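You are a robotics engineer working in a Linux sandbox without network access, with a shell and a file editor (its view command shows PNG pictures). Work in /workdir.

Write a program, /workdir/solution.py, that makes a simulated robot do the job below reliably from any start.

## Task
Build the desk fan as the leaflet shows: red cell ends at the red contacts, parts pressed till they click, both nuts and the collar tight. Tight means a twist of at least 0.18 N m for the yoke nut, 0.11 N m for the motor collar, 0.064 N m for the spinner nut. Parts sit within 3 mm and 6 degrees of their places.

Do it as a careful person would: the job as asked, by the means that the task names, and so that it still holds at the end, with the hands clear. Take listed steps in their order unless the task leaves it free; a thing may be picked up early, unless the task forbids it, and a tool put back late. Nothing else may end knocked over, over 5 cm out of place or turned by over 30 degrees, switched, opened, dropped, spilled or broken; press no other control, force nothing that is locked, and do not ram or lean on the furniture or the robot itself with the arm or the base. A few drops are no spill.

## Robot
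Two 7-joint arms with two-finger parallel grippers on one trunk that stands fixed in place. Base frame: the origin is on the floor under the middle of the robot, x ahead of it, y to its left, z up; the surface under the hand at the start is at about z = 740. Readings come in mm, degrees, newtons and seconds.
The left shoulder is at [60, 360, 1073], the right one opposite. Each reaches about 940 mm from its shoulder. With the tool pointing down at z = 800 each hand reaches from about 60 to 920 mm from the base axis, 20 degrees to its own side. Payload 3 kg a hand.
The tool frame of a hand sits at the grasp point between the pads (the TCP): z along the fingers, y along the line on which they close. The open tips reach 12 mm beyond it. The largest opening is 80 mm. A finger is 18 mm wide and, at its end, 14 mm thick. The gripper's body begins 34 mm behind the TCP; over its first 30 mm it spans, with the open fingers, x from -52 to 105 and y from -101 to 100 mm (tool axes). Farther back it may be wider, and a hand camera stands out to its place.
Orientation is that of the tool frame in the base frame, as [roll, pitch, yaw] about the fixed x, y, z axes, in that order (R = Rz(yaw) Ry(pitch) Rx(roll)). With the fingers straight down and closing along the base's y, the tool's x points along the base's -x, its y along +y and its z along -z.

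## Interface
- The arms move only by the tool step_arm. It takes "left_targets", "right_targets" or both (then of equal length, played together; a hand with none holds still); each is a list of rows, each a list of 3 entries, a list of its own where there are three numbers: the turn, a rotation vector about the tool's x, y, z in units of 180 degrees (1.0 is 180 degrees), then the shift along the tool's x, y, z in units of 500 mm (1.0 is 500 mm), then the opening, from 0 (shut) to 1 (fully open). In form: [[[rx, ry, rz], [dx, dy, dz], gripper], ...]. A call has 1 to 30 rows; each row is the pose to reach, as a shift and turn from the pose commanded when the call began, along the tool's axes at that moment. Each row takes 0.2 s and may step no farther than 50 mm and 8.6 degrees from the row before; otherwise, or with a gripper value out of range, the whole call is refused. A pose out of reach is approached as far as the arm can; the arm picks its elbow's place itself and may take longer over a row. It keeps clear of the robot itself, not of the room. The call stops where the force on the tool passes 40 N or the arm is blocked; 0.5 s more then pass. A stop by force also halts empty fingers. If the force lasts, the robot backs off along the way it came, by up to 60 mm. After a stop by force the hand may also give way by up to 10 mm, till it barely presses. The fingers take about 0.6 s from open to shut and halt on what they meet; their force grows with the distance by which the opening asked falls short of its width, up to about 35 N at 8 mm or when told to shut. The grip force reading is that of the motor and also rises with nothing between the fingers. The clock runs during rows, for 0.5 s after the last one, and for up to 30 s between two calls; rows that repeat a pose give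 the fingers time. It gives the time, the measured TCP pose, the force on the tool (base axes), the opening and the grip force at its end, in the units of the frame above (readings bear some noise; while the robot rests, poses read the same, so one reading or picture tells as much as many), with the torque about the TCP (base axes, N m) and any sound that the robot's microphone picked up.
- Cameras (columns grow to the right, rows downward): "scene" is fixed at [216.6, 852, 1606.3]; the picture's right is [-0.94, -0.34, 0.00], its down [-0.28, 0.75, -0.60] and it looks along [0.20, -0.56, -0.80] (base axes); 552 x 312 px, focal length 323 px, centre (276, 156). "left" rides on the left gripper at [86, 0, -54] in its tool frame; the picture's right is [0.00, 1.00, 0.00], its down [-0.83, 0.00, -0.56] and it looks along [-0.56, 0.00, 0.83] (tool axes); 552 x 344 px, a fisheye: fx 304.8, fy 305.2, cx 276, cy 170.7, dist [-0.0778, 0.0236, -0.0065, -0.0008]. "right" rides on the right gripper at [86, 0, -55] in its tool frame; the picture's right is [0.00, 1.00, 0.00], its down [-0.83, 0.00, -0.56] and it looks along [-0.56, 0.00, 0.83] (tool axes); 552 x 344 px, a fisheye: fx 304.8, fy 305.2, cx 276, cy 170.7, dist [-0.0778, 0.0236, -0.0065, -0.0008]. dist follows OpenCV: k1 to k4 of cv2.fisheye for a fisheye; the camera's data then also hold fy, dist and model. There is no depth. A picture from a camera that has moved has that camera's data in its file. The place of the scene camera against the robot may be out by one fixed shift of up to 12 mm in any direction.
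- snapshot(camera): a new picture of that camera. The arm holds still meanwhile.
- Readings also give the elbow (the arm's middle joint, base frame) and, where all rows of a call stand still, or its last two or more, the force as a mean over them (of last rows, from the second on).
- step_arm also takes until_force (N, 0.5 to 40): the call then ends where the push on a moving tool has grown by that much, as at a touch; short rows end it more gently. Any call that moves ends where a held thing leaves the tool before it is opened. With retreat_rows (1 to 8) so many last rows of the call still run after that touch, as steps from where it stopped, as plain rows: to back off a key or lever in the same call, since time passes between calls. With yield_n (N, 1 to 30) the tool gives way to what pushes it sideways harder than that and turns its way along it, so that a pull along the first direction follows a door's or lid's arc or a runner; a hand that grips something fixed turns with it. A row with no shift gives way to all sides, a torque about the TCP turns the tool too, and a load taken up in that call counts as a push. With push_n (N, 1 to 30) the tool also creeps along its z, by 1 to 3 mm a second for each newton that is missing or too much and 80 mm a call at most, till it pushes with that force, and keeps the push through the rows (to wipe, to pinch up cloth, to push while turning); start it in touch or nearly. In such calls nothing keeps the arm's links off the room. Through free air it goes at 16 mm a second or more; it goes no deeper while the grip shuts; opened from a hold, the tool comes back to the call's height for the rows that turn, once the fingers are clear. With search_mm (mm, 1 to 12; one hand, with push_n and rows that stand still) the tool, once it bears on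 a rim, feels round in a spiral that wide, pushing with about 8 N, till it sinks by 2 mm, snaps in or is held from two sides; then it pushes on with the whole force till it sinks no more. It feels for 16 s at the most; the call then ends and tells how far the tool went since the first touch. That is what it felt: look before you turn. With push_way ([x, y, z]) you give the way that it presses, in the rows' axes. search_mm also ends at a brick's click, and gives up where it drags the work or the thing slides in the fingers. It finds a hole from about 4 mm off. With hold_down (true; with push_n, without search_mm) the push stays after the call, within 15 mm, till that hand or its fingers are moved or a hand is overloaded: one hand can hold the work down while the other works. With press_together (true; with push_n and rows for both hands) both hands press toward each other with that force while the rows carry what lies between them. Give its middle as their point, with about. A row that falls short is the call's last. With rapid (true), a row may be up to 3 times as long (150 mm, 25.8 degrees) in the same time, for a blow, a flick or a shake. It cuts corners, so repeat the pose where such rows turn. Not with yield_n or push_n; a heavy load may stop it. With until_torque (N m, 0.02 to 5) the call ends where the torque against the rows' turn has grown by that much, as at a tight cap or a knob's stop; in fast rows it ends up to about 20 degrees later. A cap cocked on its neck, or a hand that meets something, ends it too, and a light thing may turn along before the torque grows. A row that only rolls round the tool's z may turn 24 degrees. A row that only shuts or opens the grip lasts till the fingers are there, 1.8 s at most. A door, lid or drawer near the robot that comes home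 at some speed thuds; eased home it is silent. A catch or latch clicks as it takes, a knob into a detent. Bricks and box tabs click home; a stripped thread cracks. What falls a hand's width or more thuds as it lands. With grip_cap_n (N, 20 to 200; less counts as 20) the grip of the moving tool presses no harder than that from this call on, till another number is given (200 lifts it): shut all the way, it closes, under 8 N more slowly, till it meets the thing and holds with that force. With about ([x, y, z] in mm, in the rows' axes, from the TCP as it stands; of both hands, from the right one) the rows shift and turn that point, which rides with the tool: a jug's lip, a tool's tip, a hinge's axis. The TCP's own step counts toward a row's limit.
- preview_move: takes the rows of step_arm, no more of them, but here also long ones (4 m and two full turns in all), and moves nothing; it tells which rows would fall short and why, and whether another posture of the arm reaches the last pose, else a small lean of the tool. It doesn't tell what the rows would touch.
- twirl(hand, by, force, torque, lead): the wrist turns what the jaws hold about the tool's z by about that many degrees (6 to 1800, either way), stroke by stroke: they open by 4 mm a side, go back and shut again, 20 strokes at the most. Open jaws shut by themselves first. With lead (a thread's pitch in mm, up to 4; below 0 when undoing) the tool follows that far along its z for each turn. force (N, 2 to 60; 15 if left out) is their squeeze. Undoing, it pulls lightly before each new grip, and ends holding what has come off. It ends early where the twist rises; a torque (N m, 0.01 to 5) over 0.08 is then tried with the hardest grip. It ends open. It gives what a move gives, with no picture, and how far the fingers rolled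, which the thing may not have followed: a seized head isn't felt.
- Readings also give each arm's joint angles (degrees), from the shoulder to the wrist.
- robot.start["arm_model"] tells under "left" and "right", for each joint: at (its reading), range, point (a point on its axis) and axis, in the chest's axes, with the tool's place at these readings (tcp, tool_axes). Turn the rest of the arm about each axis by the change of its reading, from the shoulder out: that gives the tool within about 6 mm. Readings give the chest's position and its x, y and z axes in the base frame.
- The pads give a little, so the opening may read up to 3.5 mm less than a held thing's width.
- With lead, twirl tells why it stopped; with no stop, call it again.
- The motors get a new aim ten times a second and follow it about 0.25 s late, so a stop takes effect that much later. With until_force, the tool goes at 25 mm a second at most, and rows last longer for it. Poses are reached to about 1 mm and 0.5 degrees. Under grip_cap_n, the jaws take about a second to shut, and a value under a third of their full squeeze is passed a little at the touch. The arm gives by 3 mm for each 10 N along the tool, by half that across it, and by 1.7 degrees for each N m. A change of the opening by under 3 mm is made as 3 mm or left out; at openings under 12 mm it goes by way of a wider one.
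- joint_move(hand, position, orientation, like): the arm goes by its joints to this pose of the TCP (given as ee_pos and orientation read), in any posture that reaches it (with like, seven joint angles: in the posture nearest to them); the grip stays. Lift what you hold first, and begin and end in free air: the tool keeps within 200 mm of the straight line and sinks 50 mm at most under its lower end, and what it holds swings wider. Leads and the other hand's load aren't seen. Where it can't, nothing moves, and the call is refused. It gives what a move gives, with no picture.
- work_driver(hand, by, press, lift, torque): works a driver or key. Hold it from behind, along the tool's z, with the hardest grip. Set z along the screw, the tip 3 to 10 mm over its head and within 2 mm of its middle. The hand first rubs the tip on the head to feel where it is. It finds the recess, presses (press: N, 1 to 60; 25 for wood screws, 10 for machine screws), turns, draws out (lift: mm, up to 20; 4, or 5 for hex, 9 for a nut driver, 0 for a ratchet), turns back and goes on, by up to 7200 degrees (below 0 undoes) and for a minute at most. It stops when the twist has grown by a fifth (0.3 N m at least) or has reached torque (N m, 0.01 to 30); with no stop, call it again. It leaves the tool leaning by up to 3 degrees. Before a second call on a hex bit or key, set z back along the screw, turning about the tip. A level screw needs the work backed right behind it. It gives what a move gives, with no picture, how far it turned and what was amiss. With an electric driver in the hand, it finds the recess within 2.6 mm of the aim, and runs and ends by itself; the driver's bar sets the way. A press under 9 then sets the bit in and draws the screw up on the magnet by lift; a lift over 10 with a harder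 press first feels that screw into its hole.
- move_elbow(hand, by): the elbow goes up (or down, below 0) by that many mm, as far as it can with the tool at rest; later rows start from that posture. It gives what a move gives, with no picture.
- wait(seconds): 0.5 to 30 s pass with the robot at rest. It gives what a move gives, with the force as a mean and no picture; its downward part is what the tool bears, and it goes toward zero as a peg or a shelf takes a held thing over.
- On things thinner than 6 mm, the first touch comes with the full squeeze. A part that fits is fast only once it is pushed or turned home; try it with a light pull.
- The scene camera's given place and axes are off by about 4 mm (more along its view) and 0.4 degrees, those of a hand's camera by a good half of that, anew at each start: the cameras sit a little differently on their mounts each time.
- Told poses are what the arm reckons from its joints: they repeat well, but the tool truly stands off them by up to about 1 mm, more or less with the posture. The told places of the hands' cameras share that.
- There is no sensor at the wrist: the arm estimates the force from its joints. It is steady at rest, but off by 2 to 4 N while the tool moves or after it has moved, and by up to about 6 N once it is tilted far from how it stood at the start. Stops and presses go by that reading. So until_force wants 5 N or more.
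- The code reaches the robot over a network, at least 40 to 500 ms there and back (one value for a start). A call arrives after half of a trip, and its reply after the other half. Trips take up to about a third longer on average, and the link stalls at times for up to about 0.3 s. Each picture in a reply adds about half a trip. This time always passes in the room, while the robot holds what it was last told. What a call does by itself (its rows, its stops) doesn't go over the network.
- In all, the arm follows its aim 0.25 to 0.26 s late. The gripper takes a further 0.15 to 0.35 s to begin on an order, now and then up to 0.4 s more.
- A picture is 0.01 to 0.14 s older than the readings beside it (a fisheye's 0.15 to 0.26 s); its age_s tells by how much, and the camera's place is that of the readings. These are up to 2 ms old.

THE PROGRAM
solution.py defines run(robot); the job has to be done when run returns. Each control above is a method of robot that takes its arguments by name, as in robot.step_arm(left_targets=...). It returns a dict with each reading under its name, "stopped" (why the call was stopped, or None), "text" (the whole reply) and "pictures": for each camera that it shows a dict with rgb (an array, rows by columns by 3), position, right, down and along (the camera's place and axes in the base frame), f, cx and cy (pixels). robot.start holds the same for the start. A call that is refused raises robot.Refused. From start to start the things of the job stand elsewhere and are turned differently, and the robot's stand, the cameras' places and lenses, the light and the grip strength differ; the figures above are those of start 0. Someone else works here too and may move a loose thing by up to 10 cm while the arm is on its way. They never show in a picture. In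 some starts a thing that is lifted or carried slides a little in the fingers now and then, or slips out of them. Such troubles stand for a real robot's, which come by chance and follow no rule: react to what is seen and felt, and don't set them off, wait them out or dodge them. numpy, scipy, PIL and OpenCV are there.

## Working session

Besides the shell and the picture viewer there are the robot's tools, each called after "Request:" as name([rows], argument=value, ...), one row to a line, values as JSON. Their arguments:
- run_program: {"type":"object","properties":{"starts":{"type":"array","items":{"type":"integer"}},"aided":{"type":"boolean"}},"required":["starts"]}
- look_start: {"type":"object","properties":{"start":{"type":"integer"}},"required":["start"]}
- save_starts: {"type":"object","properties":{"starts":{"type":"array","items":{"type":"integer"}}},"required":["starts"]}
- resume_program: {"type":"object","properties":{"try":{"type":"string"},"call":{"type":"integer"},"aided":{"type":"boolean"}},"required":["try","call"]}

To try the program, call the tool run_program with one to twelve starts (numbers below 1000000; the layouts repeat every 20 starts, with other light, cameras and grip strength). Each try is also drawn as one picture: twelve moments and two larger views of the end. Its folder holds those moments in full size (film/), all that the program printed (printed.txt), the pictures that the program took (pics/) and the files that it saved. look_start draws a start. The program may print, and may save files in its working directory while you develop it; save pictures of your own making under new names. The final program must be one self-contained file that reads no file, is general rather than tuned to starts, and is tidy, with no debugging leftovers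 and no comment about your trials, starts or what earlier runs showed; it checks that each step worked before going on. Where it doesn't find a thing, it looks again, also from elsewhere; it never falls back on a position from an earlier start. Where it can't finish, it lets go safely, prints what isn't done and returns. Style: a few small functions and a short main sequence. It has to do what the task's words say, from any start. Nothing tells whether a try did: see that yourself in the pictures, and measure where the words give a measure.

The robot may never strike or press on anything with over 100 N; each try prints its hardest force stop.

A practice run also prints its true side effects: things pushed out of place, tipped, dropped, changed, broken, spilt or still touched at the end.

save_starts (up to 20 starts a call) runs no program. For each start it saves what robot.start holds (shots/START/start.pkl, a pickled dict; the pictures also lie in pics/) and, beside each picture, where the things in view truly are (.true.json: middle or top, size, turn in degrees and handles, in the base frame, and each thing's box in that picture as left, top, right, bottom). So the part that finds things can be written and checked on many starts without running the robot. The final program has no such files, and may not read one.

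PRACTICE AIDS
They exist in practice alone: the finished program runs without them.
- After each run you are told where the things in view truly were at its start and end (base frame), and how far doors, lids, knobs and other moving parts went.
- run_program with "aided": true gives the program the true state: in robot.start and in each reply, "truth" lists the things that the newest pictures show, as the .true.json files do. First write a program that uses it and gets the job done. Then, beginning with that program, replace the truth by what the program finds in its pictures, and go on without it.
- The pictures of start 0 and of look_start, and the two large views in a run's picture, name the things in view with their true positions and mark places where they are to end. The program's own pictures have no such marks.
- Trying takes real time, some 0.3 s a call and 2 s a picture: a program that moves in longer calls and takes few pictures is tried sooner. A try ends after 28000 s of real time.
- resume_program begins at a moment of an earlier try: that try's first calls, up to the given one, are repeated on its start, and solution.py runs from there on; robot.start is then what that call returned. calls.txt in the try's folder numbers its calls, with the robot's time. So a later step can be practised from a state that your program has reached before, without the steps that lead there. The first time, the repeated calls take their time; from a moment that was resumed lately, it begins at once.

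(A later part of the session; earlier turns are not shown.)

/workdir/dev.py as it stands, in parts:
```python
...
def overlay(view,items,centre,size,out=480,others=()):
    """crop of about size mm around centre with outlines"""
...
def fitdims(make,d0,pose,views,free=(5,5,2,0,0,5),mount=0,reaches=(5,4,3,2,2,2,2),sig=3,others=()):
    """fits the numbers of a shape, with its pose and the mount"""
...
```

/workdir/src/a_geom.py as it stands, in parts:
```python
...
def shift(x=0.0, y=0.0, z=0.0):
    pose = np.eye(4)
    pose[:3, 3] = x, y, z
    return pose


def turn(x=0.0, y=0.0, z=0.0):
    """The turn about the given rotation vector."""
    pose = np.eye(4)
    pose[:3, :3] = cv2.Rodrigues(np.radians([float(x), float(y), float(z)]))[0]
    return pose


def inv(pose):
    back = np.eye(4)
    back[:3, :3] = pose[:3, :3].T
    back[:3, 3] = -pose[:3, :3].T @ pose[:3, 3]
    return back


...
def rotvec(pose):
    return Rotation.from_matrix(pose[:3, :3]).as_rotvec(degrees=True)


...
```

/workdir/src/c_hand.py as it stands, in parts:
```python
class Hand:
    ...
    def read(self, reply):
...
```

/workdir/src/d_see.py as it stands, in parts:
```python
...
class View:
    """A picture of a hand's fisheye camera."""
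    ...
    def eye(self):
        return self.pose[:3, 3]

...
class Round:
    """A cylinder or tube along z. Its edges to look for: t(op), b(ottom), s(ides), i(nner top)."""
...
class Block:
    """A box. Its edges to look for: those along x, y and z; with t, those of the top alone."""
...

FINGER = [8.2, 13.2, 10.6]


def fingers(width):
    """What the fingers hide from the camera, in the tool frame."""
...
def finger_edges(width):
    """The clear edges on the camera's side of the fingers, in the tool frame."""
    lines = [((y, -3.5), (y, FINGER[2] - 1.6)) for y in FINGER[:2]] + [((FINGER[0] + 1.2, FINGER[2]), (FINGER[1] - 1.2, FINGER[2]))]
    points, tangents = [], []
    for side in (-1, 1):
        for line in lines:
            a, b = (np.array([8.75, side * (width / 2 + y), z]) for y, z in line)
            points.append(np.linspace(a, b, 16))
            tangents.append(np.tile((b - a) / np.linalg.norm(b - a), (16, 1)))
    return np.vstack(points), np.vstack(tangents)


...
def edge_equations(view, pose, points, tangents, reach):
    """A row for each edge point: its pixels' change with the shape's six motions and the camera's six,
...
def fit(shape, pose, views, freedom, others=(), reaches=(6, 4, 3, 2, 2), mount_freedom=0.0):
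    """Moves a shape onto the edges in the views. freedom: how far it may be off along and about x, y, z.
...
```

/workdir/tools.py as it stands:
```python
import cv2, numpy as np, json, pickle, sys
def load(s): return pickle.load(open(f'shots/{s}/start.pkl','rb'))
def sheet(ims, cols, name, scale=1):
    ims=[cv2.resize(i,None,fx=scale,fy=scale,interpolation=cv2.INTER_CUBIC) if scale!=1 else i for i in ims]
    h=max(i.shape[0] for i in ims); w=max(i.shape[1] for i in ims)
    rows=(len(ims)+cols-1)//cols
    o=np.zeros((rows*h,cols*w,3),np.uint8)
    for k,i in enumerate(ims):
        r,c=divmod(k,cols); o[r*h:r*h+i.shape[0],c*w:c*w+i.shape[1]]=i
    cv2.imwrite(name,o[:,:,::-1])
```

Request:
run_program(starts=[10,6,17], aided=true)

```text
start 10: the program ran to its end; ended at 125 s after 63 calls; force stops 0; side effects: none; picture: runs/011_start10/film.png
truly, at the start (base frame, mm): desk fan foot middle [461.0, 177.0, 769.0], turned -106.0 degrees; steel weight middle [281.0, 523.0, 750.0], turned -80.0 degrees; teal yoke middle [462.0, 635.0, 789.0], turned 158.0 degrees; teal rotor middle [288.0, -4.0, 752.0], turned 95.0 degrees; green cell middle [293.0, 268.0, 754.0], turned -87.0 degrees; green cell middle [295.0, 224.0, 754.0], turned -87.0 degrees; control board middle [301.0, 136.0, 746.0], turned -73.0 degrees; foot cover middle [297.0, 393.0, 755.0], turned -106.0 degrees; teal button middle [599.0, 275.0, 745.0], turned -53.0 degrees; speed knob middle [587.0, 182.0, 746.0], turned 61.0 degrees; yoke nut middle [307.0, -114.0, 749.0], turned -52.0 degrees; fan drum middle [517.0, 390.0, 774.0], turned 173.0 degrees; pivot cap middle [509.0, -319.0, 747.0], turned -46.0 degrees; pivot cap middle [676.0, -60.0, 747.0], turned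 56.0 degrees; fan motor middle [394.0, -205.0, 756.0], turned 139.0 degrees; motor collar middle [493.0, -174.0, 750.0], turned -88.0 degrees
truly, at the end (base frame, mm): desk fan foot middle [461.0, 177.0, 769.0], turned -106.0 degrees; steel weight middle [281.0, 523.0, 750.0], turned -80.0 degrees; teal yoke middle [462.0, 635.0, 789.0], turned 158.0 degrees; teal rotor middle [288.0, -4.0, 752.0], turned 95.0 degrees; green cell middle [293.0, 268.0, 754.0], turned -87.0 degrees; green cell middle [295.0, 224.0, 754.0], turned -87.0 degrees; control board middle [301.0, 136.0, 746.0], turned -73.0 degrees; foot cover middle [297.0, 393.0, 755.0], turned -106.0 degrees; speed knob middle [587.0, 182.0, 746.0], turned 61.0 degrees; yoke nut middle [307.0, -114.0, 749.0], turned -52.0 degrees; fan drum middle [517.0, 390.0, 774.0], turned 173.0 degrees; pivot cap middle [509.0, -319.0, 747.0], turned -46.0 degrees; pivot cap middle [676.0, -60.0, 747.0], turned 56.0 degrees; fan motor middle [394.0, -205.0, 756.0], turned 139.0 degrees; motor collar middle [493.0, -174.0, 750.0], turned -88.0 degrees; spinner nut middle [238.0, -109.0, 746.0], turned 166.0 degrees

start 6: the program ran to its end; ended at 182 s after 99 calls; force stops 0; side effects: none; picture: runs/011_start6/film.png
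truly, at the start (base frame, mm): desk fan foot middle [507.0, 186.0, 769.0], turned 4.0 degrees; steel weight middle [534.0, 633.0, 750.0], turned 33.0 degrees; teal yoke middle [318.0, 576.0, 789.0], turned 136.0 degrees; teal rotor middle [351.0, -26.0, 752.0], turned -86.0 degrees; green cell middle [340.0, 213.0, 754.0], turned -51.0 degrees; green cell middle [367.0, 178.0, 754.0], turned -51.0 degrees; control board middle [270.0, -148.0, 746.0], turned 121.0 degrees; foot cover middle [293.0, 345.0, 755.0], turned -86.0 degrees; teal button middle [321.0, 123.0, 745.0], turned -60.0 degrees; speed knob middle [244.0, 171.0, 746.0], turned 63.0 degrees; yoke nut middle [335.0, -178.0, 749.0], turned -169.0 degrees; fan drum middle [506.0, 375.0, 774.0], turned 16.0 degrees; pivot cap middle [578.0, 6.0, 747.0], turned -148.0 degrees; pivot cap middle [443.0, -334.0, 747.0], turned 85.0 degrees; fan motor middle [500.0, -74.0, 756.0], turned -175.0 degrees; motor collar middle [488.0, -225.0, 750.0], turned 63.0 degrees
truly, at the end (base frame, mm): desk fan foot middle [507.0, 186.0, 769.0], turned 4.0 degrees; steel weight middle [534.0, 633.0, 750.0], turned 33.0 degrees; teal yoke middle [318.0, 576.0, 789.0], turned 136.0 degrees; teal rotor middle [351.0, -26.0, 752.0], turned -86.0 degrees; green cell middle [340.0, 213.0, 754.0], turned -51.0 degrees; green cell middle [367.0, 178.0, 754.0], turned -51.0 degrees; control board middle [270.0, -148.0, 746.0], turned 121.0 degrees; foot cover middle [293.0, 345.0, 755.0], turned -86.0 degrees; teal button middle [321.0, 123.0, 745.0], turned -60.0 degrees; speed knob middle [244.0, 171.0, 746.0], turned 63.0 degrees; yoke nut middle [335.0, -178.0, 749.0], turned -169.0 degrees; fan drum middle [506.0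, 375.0, 774.0], turned 16.0 degrees; pivot cap middle [578.0, 6.0, 747.0], turned -148.0 degrees; fan motor middle [500.0, -74.0, 756.0], turned -175.0 degrees; motor collar middle [488.0, -225.0, 750.0], turned 63.0 degrees; spinner nut middle [249.0, -7.0, 746.0], turned 55.0 degrees

start 17: the program ran to its end; ended at 160 s after 79 calls; force stops 0; side effects: none; picture: runs/011_start17/film.png
truly, at the start (base frame, mm): desk fan foot middle [548.0, 63.0, 769.0], turned 144.0 degrees; steel weight middle [322.0, 467.0, 750.0], turned 8.0 degrees; teal yoke middle [550.0, 497.0, 789.0], turned 42.0 degrees; teal rotor middle [340.0, -118.0, 752.0], turned -163.0 degrees; green cell middle [300.0, 163.0, 754.0], turned -86.0 degrees; green cell middle [303.0, 119.0, 754.0], turned -86.0 degrees; control board middle [390.0, 134.0, 746.0], turned -120.0 degrees; foot cover middle [356.0, 311.0, 755.0], turned -98.0 degrees; teal button middle [422.0, 56.0, 745.0], turned 144.0 degrees; speed knob middle [657.0, -84.0, 746.0], turned -127.0 degrees; yoke nut middle [572.0, -271.0, 749.0], turned 58.0 degrees; fan drum middle [567.0, 284.0, 774.0], turned -95.0 degrees; pivot cap middle [517.0, -390.0, 747.0], turned 79.0 degrees; pivot cap middle [708.0, -191.0, 747.0], turned -143.0 degrees; fan motor middle [393.0, -248.0, 756.0], turned 165.0 degrees; motor collar middle [481.0, -282.0, 750.0], turned -74.0 degrees
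truly, at the end (base frame, mm): desk fan foot middle [506.0, 95.0, 769.0], turned 145.0 degrees; steel weight middle [322.0, 467.0, 750.0], turned 8.0 degrees; teal yoke middle [550.0, 497.0, 789.0], turned 42.0 degrees; teal rotor middle [340.0, -118.0, 752.0], turned -163.0 degrees; green cell middle [300.0, 163.0, 754.0], turned -86.0 degrees; green cell middle [303.0, 119.0, 754.0], turned -86.0 degrees; control board middle [390.0, 134.0, 746.0], turned -120.0 degrees; foot cover middle [356.0, 311.0, 755.0], turned -98.0 degrees; teal button middle [422.0, 56.0, 745.0], turned 144.0 degrees; speed knob middle [657.0, -84.0, 746.0], turned -127.0 degrees; yoke nut middle [572.0, -271.0, 749.0], turned 58.0 degrees; fan drum middle [567.0, 284.0, 774.0], turned -95.0 degrees; pivot cap middle [517.0, -390.0, 747.0], turned 79.0 degrees; pivot cap middle [708.0, -191.0, 747.0], turned -143.0 degrees; fan motor middle [393.0, -248.0, 756.0], turned 165.0 degrees; motor collar middle [481.0, -282.0, 750.0], turned -74.0 degrees
```

```bash
cd /workdir; mkdir -p data; for s in 10 6 17; do cp runs/011_start$s/data.pkl data/d$s.pkl; done
cat > m1.py <<'E'
from dev import *
def mk(r,h0,h,r2,b2,h2,zf,pr,ph,sr,cx,cw,ry,gy,ch):
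    S=[Round(r,h0,h,'tb',bore=b2),Round(r2,h,h2,'i',bore=b2),Round(64,0,zf,''),Round(pr,zf,ph,'tbs'),Round(sr,ph,58,'s')]
    for s in(-1,1):
        S+=[Block((s*cx-cw,s*cx+cw),(ry-.7,ry+.7),(zf,ch)),Block((s*cx-cw,s*cx+cw),(gy-.7,gy+.7),(zf,ch))]
    return S
d0=[68.2,3.8,10.9,65,62.4,13.8,4.4,8.85,37,3.9,35,6,38.3,-30.2,18.5]
for s,P in ((10,shift(461,177,740)@turn(z=-106)),(6,shift(507,186,740)@turn(z=4)),(17,shift(506,95,740)@turn(z=145)),(3,shift(504,164,740)@turn(z=8))):
    pics,tr=pickle.load(open(f'data/d{s}.pkl','rb')) if s!=3 else (pickle.load(open('parts3.pkl','rb')),0)
    V=[View(p,np.eye(4)) for p in pics['foot']][(2 if s==17 else 0):]
    d,P=fitdims(mk,d0,P,V,free=(5,5,1,0,0,3),mount=[3,3,3,.4,.4,.4],reaches=(10,8,6,4,3,2),sig=0)
    d,P=fitdims(mk,d0,P,V,free=(5,5,1,0,0,3),mount=[3,3,3,.4,.4,.4],reaches=(3,2,2,2),sig=1)
    ME=inv(V[0].told)@V[0].pose;print(ME[:3,3],rotvec(ME));pickle.dump(ME,open(f'data/me_left{s}.pkl','wb'))
    M0=np.mean([inv(p['tool'])@View(p,ME).told for k in pics for p in pics[k] if p['side']=='left'],0);print('M0',M0[:3,3])
    FINGER[:]=[8.1,13,8.6];x=np.array([2.,0,0])
    for it in range(6):
        R=[];O=[]
        for v in V:
            T=v.told@inv(M0)
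            Pn,Tn=finger_edges(v.width);e=edge_equations(v,T@shift(*x[:3]),Pn,Tn,3 if it>1 else 5)
            pull=e[:,:3]@T[:3,:3];k=np.arange(96)//16%3;sd=np.sign(Pn[:,1])
            R.append(np.c_[pull[:,:2],(k==1)*sd*pull[:,1],pull[:,2]]*e[:,13:]);O.append(e[:,12]*e[:,13])
        R=np.vstack(R);O=np.concatenate(O);w=1/(1+(O/(2 if it<2 else .5))**2);st=np.linalg.lstsq(R*w[:,None],O*w,rcond=None)[0]
        x[:2]+=st[:2];FINGER[1]+=st[2];FINGER[2]+=st[3]
    print('finger shift',x[:2],np.array(FINGER),np.median(abs(O)))
    for p in pics.get('noise',[]):
        v=View(p,ME);Q=fit(mk(*d),P,[v],(3,3,3,0,0,3))[0];T=v.told@inv(M0)
        print('aim-read',(p['tool']-p['aim'])[:3,3],'cam',(T-p['aim'])[:3,3],'foot',(Q-P)[:3,3],rotvec(inv(p['aim'])@p['tool']),rotvec(inv(p['aim'])@T))
E
python3 m1.py
```

```text
dims [ 68.2    3.8   10.9   65.    62.4   13.8    4.4    8.85  37.     3.9   35.     6.    38.3  -30.2   18.5 ] pose [460.37 177.57 740.13] -106.34 med 0.325 share 0.85 mount [ 1.6  -1.85 -3.5  -0.28 -0.02  0.19]
dims [ 67.9    4.    10.88  65.    62.21  14.01   4.14   8.69  36.76   3.98  34.85   6.15  38.18 -30.3   18.47] pose [460.4  177.58 739.99] -106.36 med 0.299 share 0.85 mount [ 0.06 -0.18  0.8  -0.04 -0.01  0.05]
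[ 1.66 -2.03 -2.69] [-0.33 -0.03  0.24]
M0 [ 85.5  -0.2 -54.2]
finger shift [ 2.18 -0.08] [ 8.1  12.9   8.93] 0.19643563777208328
dims [ 68.2    3.8   10.9   65.    62.4   13.8    4.4    8.85  37.     3.9   35.     6.    38.3  -30.2   18.5 ] pose [506.81 186.23 740.82] 4.85 med 0.321 share 0.86 mount [-0.5   0.77  1.13  0.3   0.15 -0.11]
dims [ 67.87   3.77  10.69  65.    62.25  14.01   4.11   8.91  37.15   3.91  34.86   6.08  38.08 -30.21  18.69] pose [506.81 186.21 740.84] 4.87 med 0.263 share 0.85 mount [ 0.03 -0.08  0.8  -0.02 -0.01 -0.07]
[-0.46  0.68  1.92] [ 0.28  0.14 -0.18]
M0 [ 85.6    0.15 -54.25]
finger shift [1.84 0.31] [ 8.1  12.84  8.73] 0.2382284253835678
aim-read [-0.02  0.4   0.06] cam [0.28 0.65 0.02] foot [ 0.19  0.25 -0.21] [ 0.    0.3  -0.08] [ 0.02  0.26 -0.05]
aim-read [-0.02  0.4   0.06] cam [0.27 0.64 0.01] foot [ 0.23  0.2  -0.3 ] [ 0.    0.3  -0.08] [ 0.02  0.27 -0.04]
aim-read [-0.26  0.45  0.16] cam [-0.17  0.49 -0.09] foot [ 0.03  0.01 -0.23] [ 0.    0.3  -0.08] [ 0.    0.27 -0.03]
aim-read [0.39 0.19 0.16] cam [ 0.48  0.23 -0.09] foot [ 0.04  0.02 -0.23] [ 0.    0.3  -0.08] [ 0.    0.27 -0.03]
aim-read [-0.46  0.04  0.16] cam [-0.15  0.31  0.12] foot [ 0.09  0.01 -0.03] [ 0.    0.3  -0.08] [-0.    0.26 -0.06]
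aim-read [ 0.19 -0.21  0.06] cam [0.51 0.06 0.12] foot [ 0.1   0.01 -0.03] [ 0.    0.3  -0.08] [-0.    0.26 -0.06]
aim-read [-0.25  0.03  0.26] cam [-0.26  0.19  0.21] foot [ 0.02 -0.03 -0.1 ] [ 0.    0.2  -0.08] [ 0.01  0.27 -0.05]
aim-read [ 0.4  -0.22  0.16] cam [ 0.39 -0.06  0.2 ] foot [ 0.03 -0.03 -0.07] [ 0.    0.3  -0.08] [ 0.01  0.28 -0.05]
aim-read [-0.15  0.12  0.16] cam [-0.43 -0.02 -0.16] foot [-0.01 -0.12 -0.41] [ 0.    0.2  -0.08] [ 0.    0.25 -0.05]
aim-read [0.1  0.27 0.06] cam [-0.19  0.13 -0.27] foot [-0.07 -0.13 -0.41] [ 0.    0.2  -0.08] [ 0.    0.26 -0.05]
aim-read [ 0.76  0.02 -0.04] cam [ 0.46 -0.12 -0.28] foot [-0.09 -0.12 -0.41] [ 0.    0.2  -0.08] [ 0.01  0.26 -0.05]
dims [ 68.2    3.8   10.9   65.    62.4   13.8    4.4    8.85  37.     3.9   35.     6.    38.3  -30.2   18.5 ] pose [505.47  94.77 740.74] 145.25 med 0.28 share 0.82 mount [-1.21  2.   -2.96  0.13  0.47 -0.21]
dims [ 68.4    4.07  10.77  65.    62.59  13.53   4.06   8.95  36.61   3.93  35.11   6.07  38.27 -30.4   19.53] pose [505.3   94.83 740.91] 145.35 med 0.275 share 0.83 mount [-0.1   0.14 -0.54  0.04  0.02 -0.04]
[-1.31  2.14 -3.5 ] [ 0.16  0.49 -0.25]
M0 [ 85.58   0.01 -54.34]
finger shift [2.1  0.06] [ 8.1  13.09  8.37] 0.25006359070539474
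dims [ 68.2    3.8   10.9   65.    62.4   13.8    4.4    8.85  37.     3.9   35.     6.    38.3  -30.2   18.5 ] pose [503.57 164.46 740.72] 7.82 med 0.312 share 0.85 mount [-0.79 -1.67  1.74 -0.15  0.08  0.23]
dims [ 68.25   3.89  10.86  65.    62.44  13.74   4.34   8.84  36.9    3.9   35.05   6.07  38.29 -30.2   18.69] pose [503.57 164.47 740.75] 7.81 med 0.31 share 0.85 mount [ 0.02 -0.   -0.1   0.   -0.01  0.02]
[-0.77 -1.68  1.63] [-0.14  0.08  0.25]
M0 [ 85.65  -0.08 -54.29]
finger shift [ 2.42 -0.05] [ 8.1  13.01  8.52] 0.17393247783184052
```

```bash
cd /workdir
python3 - <<'E'
s=open('src/d_see.py').read()
s=s.replace('FINGER = [8.2, 13.2, 10.6]\n\n\n','')
s=s.replace('''[((y, -3.5), (y, FINGER[2] - 1.6)) for y in FINGER[:2]] + [((FINGER[0] + 1.2, FINGER[2]), (FINGER[1] - 1.2, FINGER[2]))]''','''((8.1, -3.5), (8.1, 7.0)), ((12.95, -3.5), (12.95, 7.0)), ((9.3, 8.65), (11.8, 8.65))''').replace('[8.75, side','[10.85, side')
open('src/d_see.py','w').write(s)
E
cat > m2.py <<'E'
from dev import *
p3=pickle.load(open('parts3.pkl','rb'));p6=pickle.load(open('data/d6.pkl','rb'))[0];p10=pickle.load(open('data/d10.pkl','rb'))[0]
M3,M6,M10=[pickle.load(open(f'data/me_left{s}.pkl','rb')) for s in(3,6,10)]
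print({k:len(v) for k,v in p6.items()},{k:len(v) for k,v in p10.items()})
ims=[]
def do(mk,d,P,pics,M,size,show,zc=10,free=(5,5,0.5,0,0,3),**k):
    V=[View(p,M) for p in pics]
    d,P=fitdims(mk,d,P,V,free=free,sig=0,reaches=(8,5,3));d,P=fitdims(mk,d,P,V,free=free,**k)
    ims.extend(overlay(V[i],[(mk(*d),P)],P[:3,3]+[0,0,zc],size,450) for i in show);return d,P
cov=lambda r,h,hr,hx,hy,b,bh,br:[Round(r,0,h,'tb'),Round(hr,h-1,h+.01,'t',at=(hx,hy)),Round(hr,h-1,h+.01,'t',at=(-hx,hy)),Block((-b,b),(-b,b),(h,bh)),Round(br,h,bh+.01,'t')]
do(cov,[68,21,4,18,-44,14,29,10],shift(293,345,740.5)@turn(z=-86),p6['foot cover'],M6,150,[0,-1])
do(lambda r,b,h:[Round(r,0,h,'tbsi',bore=b)],[18.5,10,20],shift(534,633,740.5),p6['steel weight'],M6,60,[0])
cell=lambda r,l,b:[Round(r,-l,b),Round(r,b,l)]
do(cell,[9,32.5,22],shift(367,178,754.5)@turn(z=-51)@turn(x=-90),p6['green cell'],M6,90,[0],0,free=(5,5,1,0,0,3))
def yoke(L,l,w,h,f,hole,top,slot,sz,uw):
    S=[Block((-f,f),(hole,f),(0,h)),Block((-f,f),(-f,-hole),(0,h))]
    for s in(-1,1): S+=[Block((s*hole,s*f),(-hole,hole),(0,h),'y'),Block((s*f,s*l),(-w,w),(0,h),'x'),Block((s*l,s*L),(-uw,uw),(0,sz)),Block((s*l,s*L),(slot,uw),(sz,top)),Block((s*l,s*L),(-uw,-slot),(sz,top))]
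    return S
do(yoke,[86,79,11,8,21,14.5,98,5,80,12],shift(458,582,740.5)@turn(z=153.5),p3['yoke'],M3,190,[0,1,3,4],40)
def drum(r,b,z0,h,pl,pw,pz,ph,sr,sb,sh):
    return [Round(r,z0,h,'tbi',bore=b),Round(sr,0,sh,'ti',bore=sb)]+[Block((s*r,s*pl),(-pw,pw),(pz-ph,pz+ph),'xyz') for s in(-1,1)]
do(drum,[70,67.5,20,69,86,5,45,5,19,16.5,20],shift(499,368,740.5)@turn(z=-71),p3['drum'],M3,180,[0,1,2,3],40)
sheet(ims,4,'v/a.png')
E
python3 m2.py
```

```text
{'survey': 8, 'foot': 8, 'noise': 11, 'foot cover': 1, 'green cell': 5, 'steel weight': 5, 'fan motor': 4, 'control board': 1, 'hand': 3} {'survey': 8, 'foot': 8, 'foot cover': 1, 'green cell': 2, 'steel weight': 2, 'fan motor': 4, 'control board': 4}
dims [ 68.  21.   4.  18. -44.  14.  29.  10.] pose [293.59 344.81 735.28] -84.89 med 0.7 share 0.76 mount 
dims [ 67.79  20.25   4.24  19.09 -44.27  13.28  29.85  10.03] pose [293.62 344.9  735.28] -85.06 med 0.137 share 0.97 mount 
dims [18.5 10.  20. ] pose [533.35 633.4  738.96] -0.01 med 0.531 share 0.71 mount 
dims [18.31  9.43 19.51] pose [533.43 633.4  738.99] -0.01 med 0.337 share 0.82 mount 
dims [ 9.  32.5 22. ] pose [367.04 178.06 753.86] -50.83 med 0.507 share 0.87 mount 
dims [ 9.25 32.02 21.45] pose [367.36 178.32 754.01] -50.92 med 0.261 share 0.92 mount 
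dims [86.  79.  11.   8.  21.  14.5 98.   5.  80.  12. ] pose [457.06 581.73 743.77] 154.14 med 0.76 share 0.48 mount 
dims [86.02 77.97 12.24  1.3  21.15 14.24 92.    5.55 73.45 12.06] pose [457.1  581.77 750.32] 154.14 med 0.232 share 0.73 mount 
dims [70.  67.5 20.  69.  86.   5.  45.   5.  19.  16.5 20. ] pose [498.07 367.9  739.81] -70.86 med 0.504 share 0.71 mount 
dims [70.15 70.17 14.81 69.06 86.35  5.19 44.06  5.02 20.57 16.65 21.5 ] pose [498.06 367.88 739.68] -70.8 med 0.259 share 0.78 mount 
```

View /workdir/v/a.png

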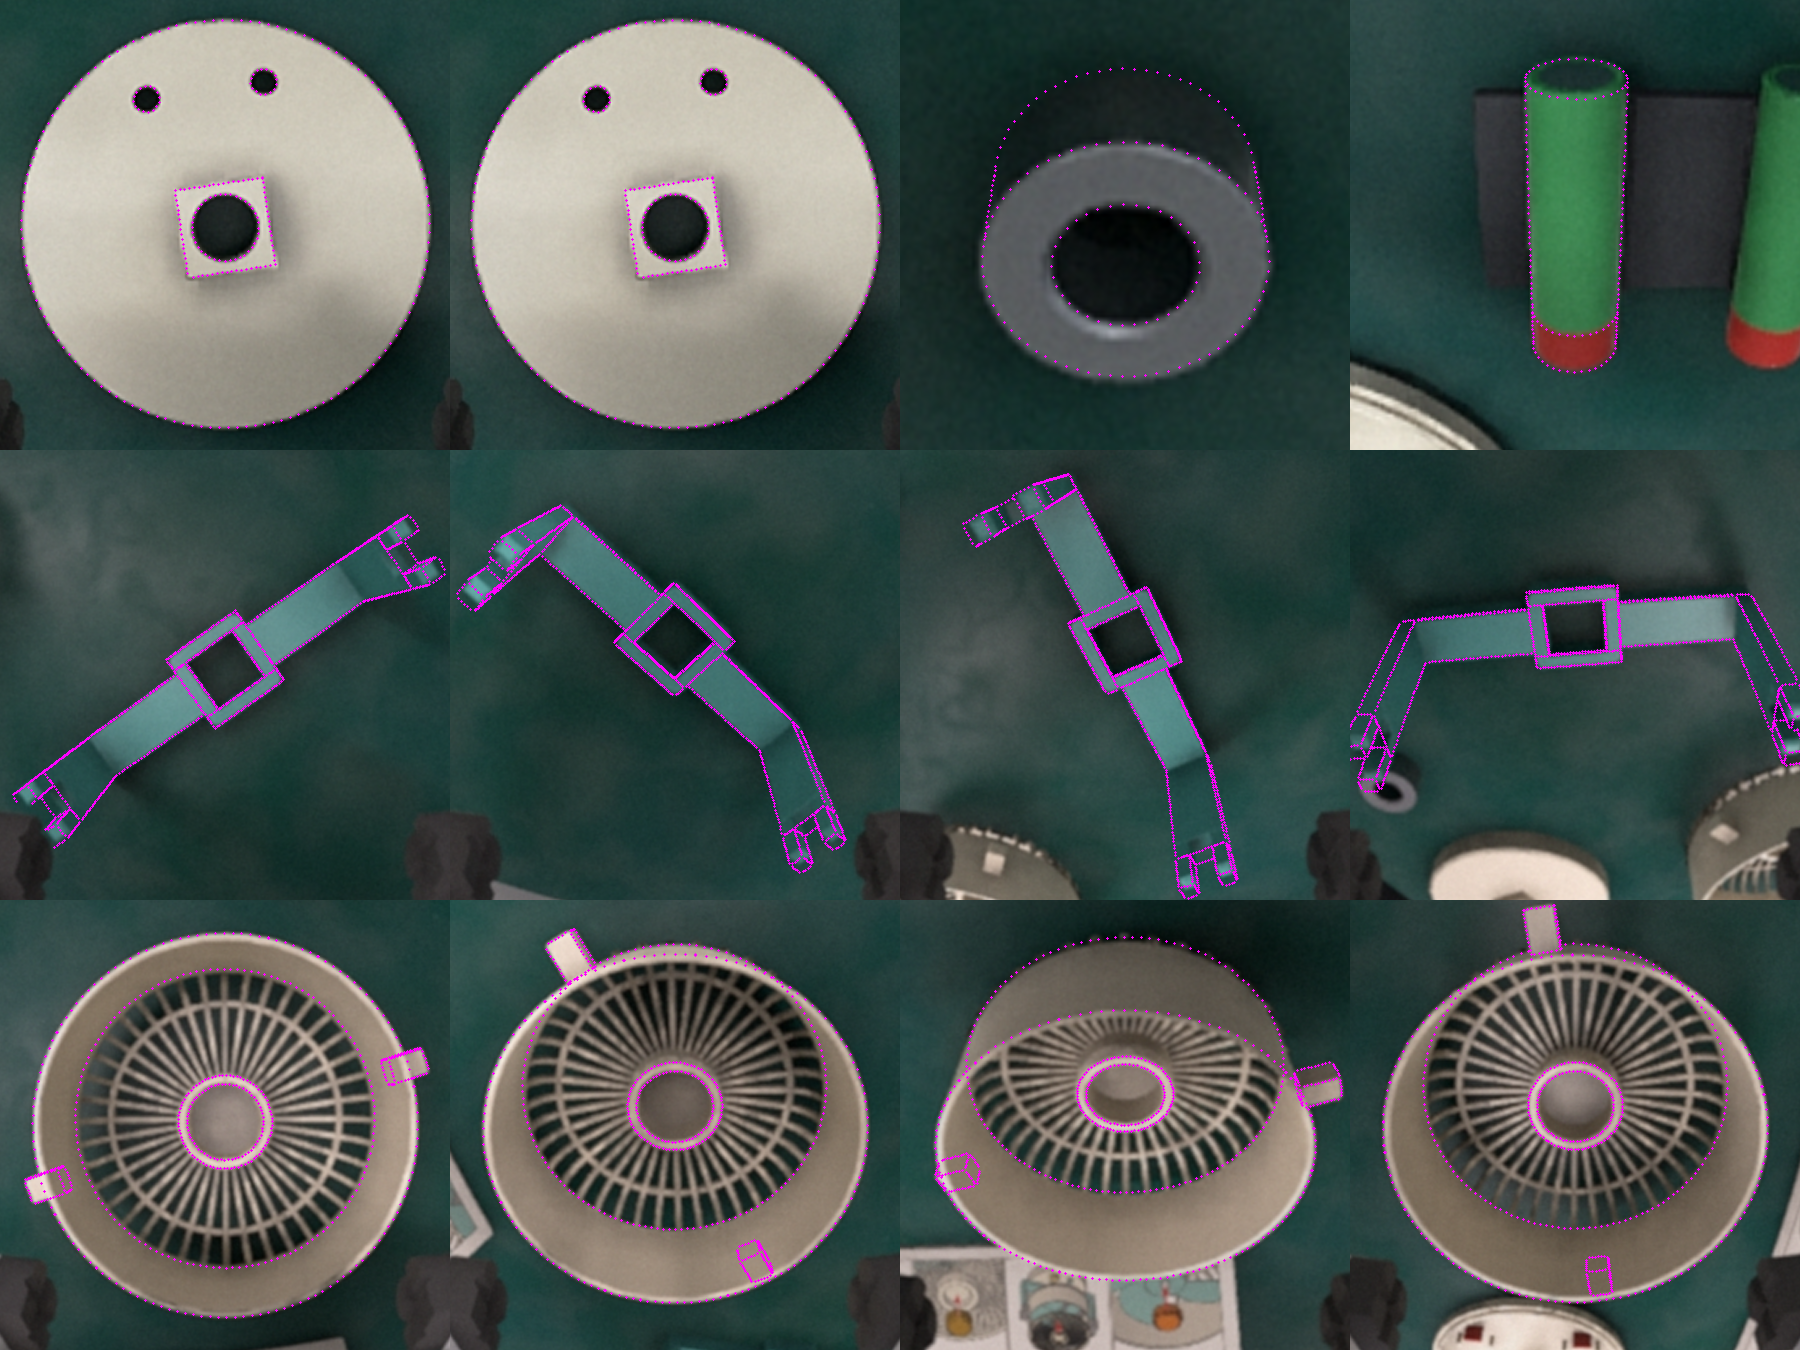

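```bash
cd /workdir && ls -la . src data && cat mk.sh
```

```text
.:
total 32412
drwxr-xr-x 10 agent agent     4096 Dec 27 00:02 .
drwxr-xr-x 22 root  root      4096 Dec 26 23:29 ..
drwxr-xr-x  2 agent agent     4096 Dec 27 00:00 __pycache__
-rw-r--r--  1 agent agent     1936 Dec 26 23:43 ba.py
drwxr-xr-x  2 agent agent     4096 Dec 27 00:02 data
-rw-r--r--  1 agent agent     3595 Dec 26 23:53 dev.py
-rw-r--r--  1 agent agent     4048 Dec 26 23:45 lib0.py
-rw-r--r--  1 agent agent     2087 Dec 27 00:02 m1.py
-rw-r--r--  1 agent agent     1875 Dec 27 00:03 m2.py
-rw-r--r--  1 agent agent      278 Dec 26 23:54 me_left3.pkl
-rwxr-xr-x  1 agent agent       98 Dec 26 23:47 mk.sh
-rw-r--r--  1 agent agent 33083107 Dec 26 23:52 parts3.pkl
drwxr-xr-x  2 agent agent     4096 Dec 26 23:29 pics
drwxr-xr-x 17 agent agent     4096 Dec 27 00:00 runs
drwxr-xr-x 22 agent agent     4096 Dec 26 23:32 shots
-rw-r--r--  1 agent agent    22487 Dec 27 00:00 solution.py
drwxr-xr-x  2 agent agent     4096 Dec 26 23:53 src
drwxr-xr-x  3 agent agent     4096 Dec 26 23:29 start0
-rw-r--r--  1 agent agent     2297 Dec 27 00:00 t1.py
-rw-r--r--  1 agent agent      535 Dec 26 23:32 tools.py
drwxr-xr-x  2 agent agent     4096 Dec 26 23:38 v

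data:
total 61332
drwxr-xr-x  2 agent agent     4096 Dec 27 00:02 .
drwxr-xr-x 10 agent agent     4096 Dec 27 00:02 ..
-rw-r--r--  1 agent agent 16548832 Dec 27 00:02 d10.pkl
-rw-r--r--  1 agent agent 19972327 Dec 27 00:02 d17.pkl
-rw-r--r--  1 agent agent 26248001 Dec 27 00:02 d6.pkl
-rw-r--r--  1 agent agent      278 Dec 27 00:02 me_left10.pkl
-rw-r--r--  1 agent agent      278 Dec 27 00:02 me_left17.pkl
-rw-r--r--  1 agent agent      278 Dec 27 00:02 me_left3.pkl
-rw-r--r--  1 agent agent      278 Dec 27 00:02 me_left6.pkl

src:
total 32
drwxr-xr-x  2 agent agent  4096 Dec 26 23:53 .
drwxr-xr-x 10 agent agent  4096 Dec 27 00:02 ..
-rw-r--r--  1 agent agent  2429 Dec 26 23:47 a_geom.py
-rw-r--r--  1 agent agent  3293 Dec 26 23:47 b_kin.py
-rw-r--r--  1 agent agent  3694 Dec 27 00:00 c_hand.py
-rw-r--r--  1 agent agent 10711 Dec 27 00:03 d_see.py
#!/bin/bash
cd /workdir; cat src/[a-y]_*.py "$@" > solution.py; python3 -m py_compile solution.py
```

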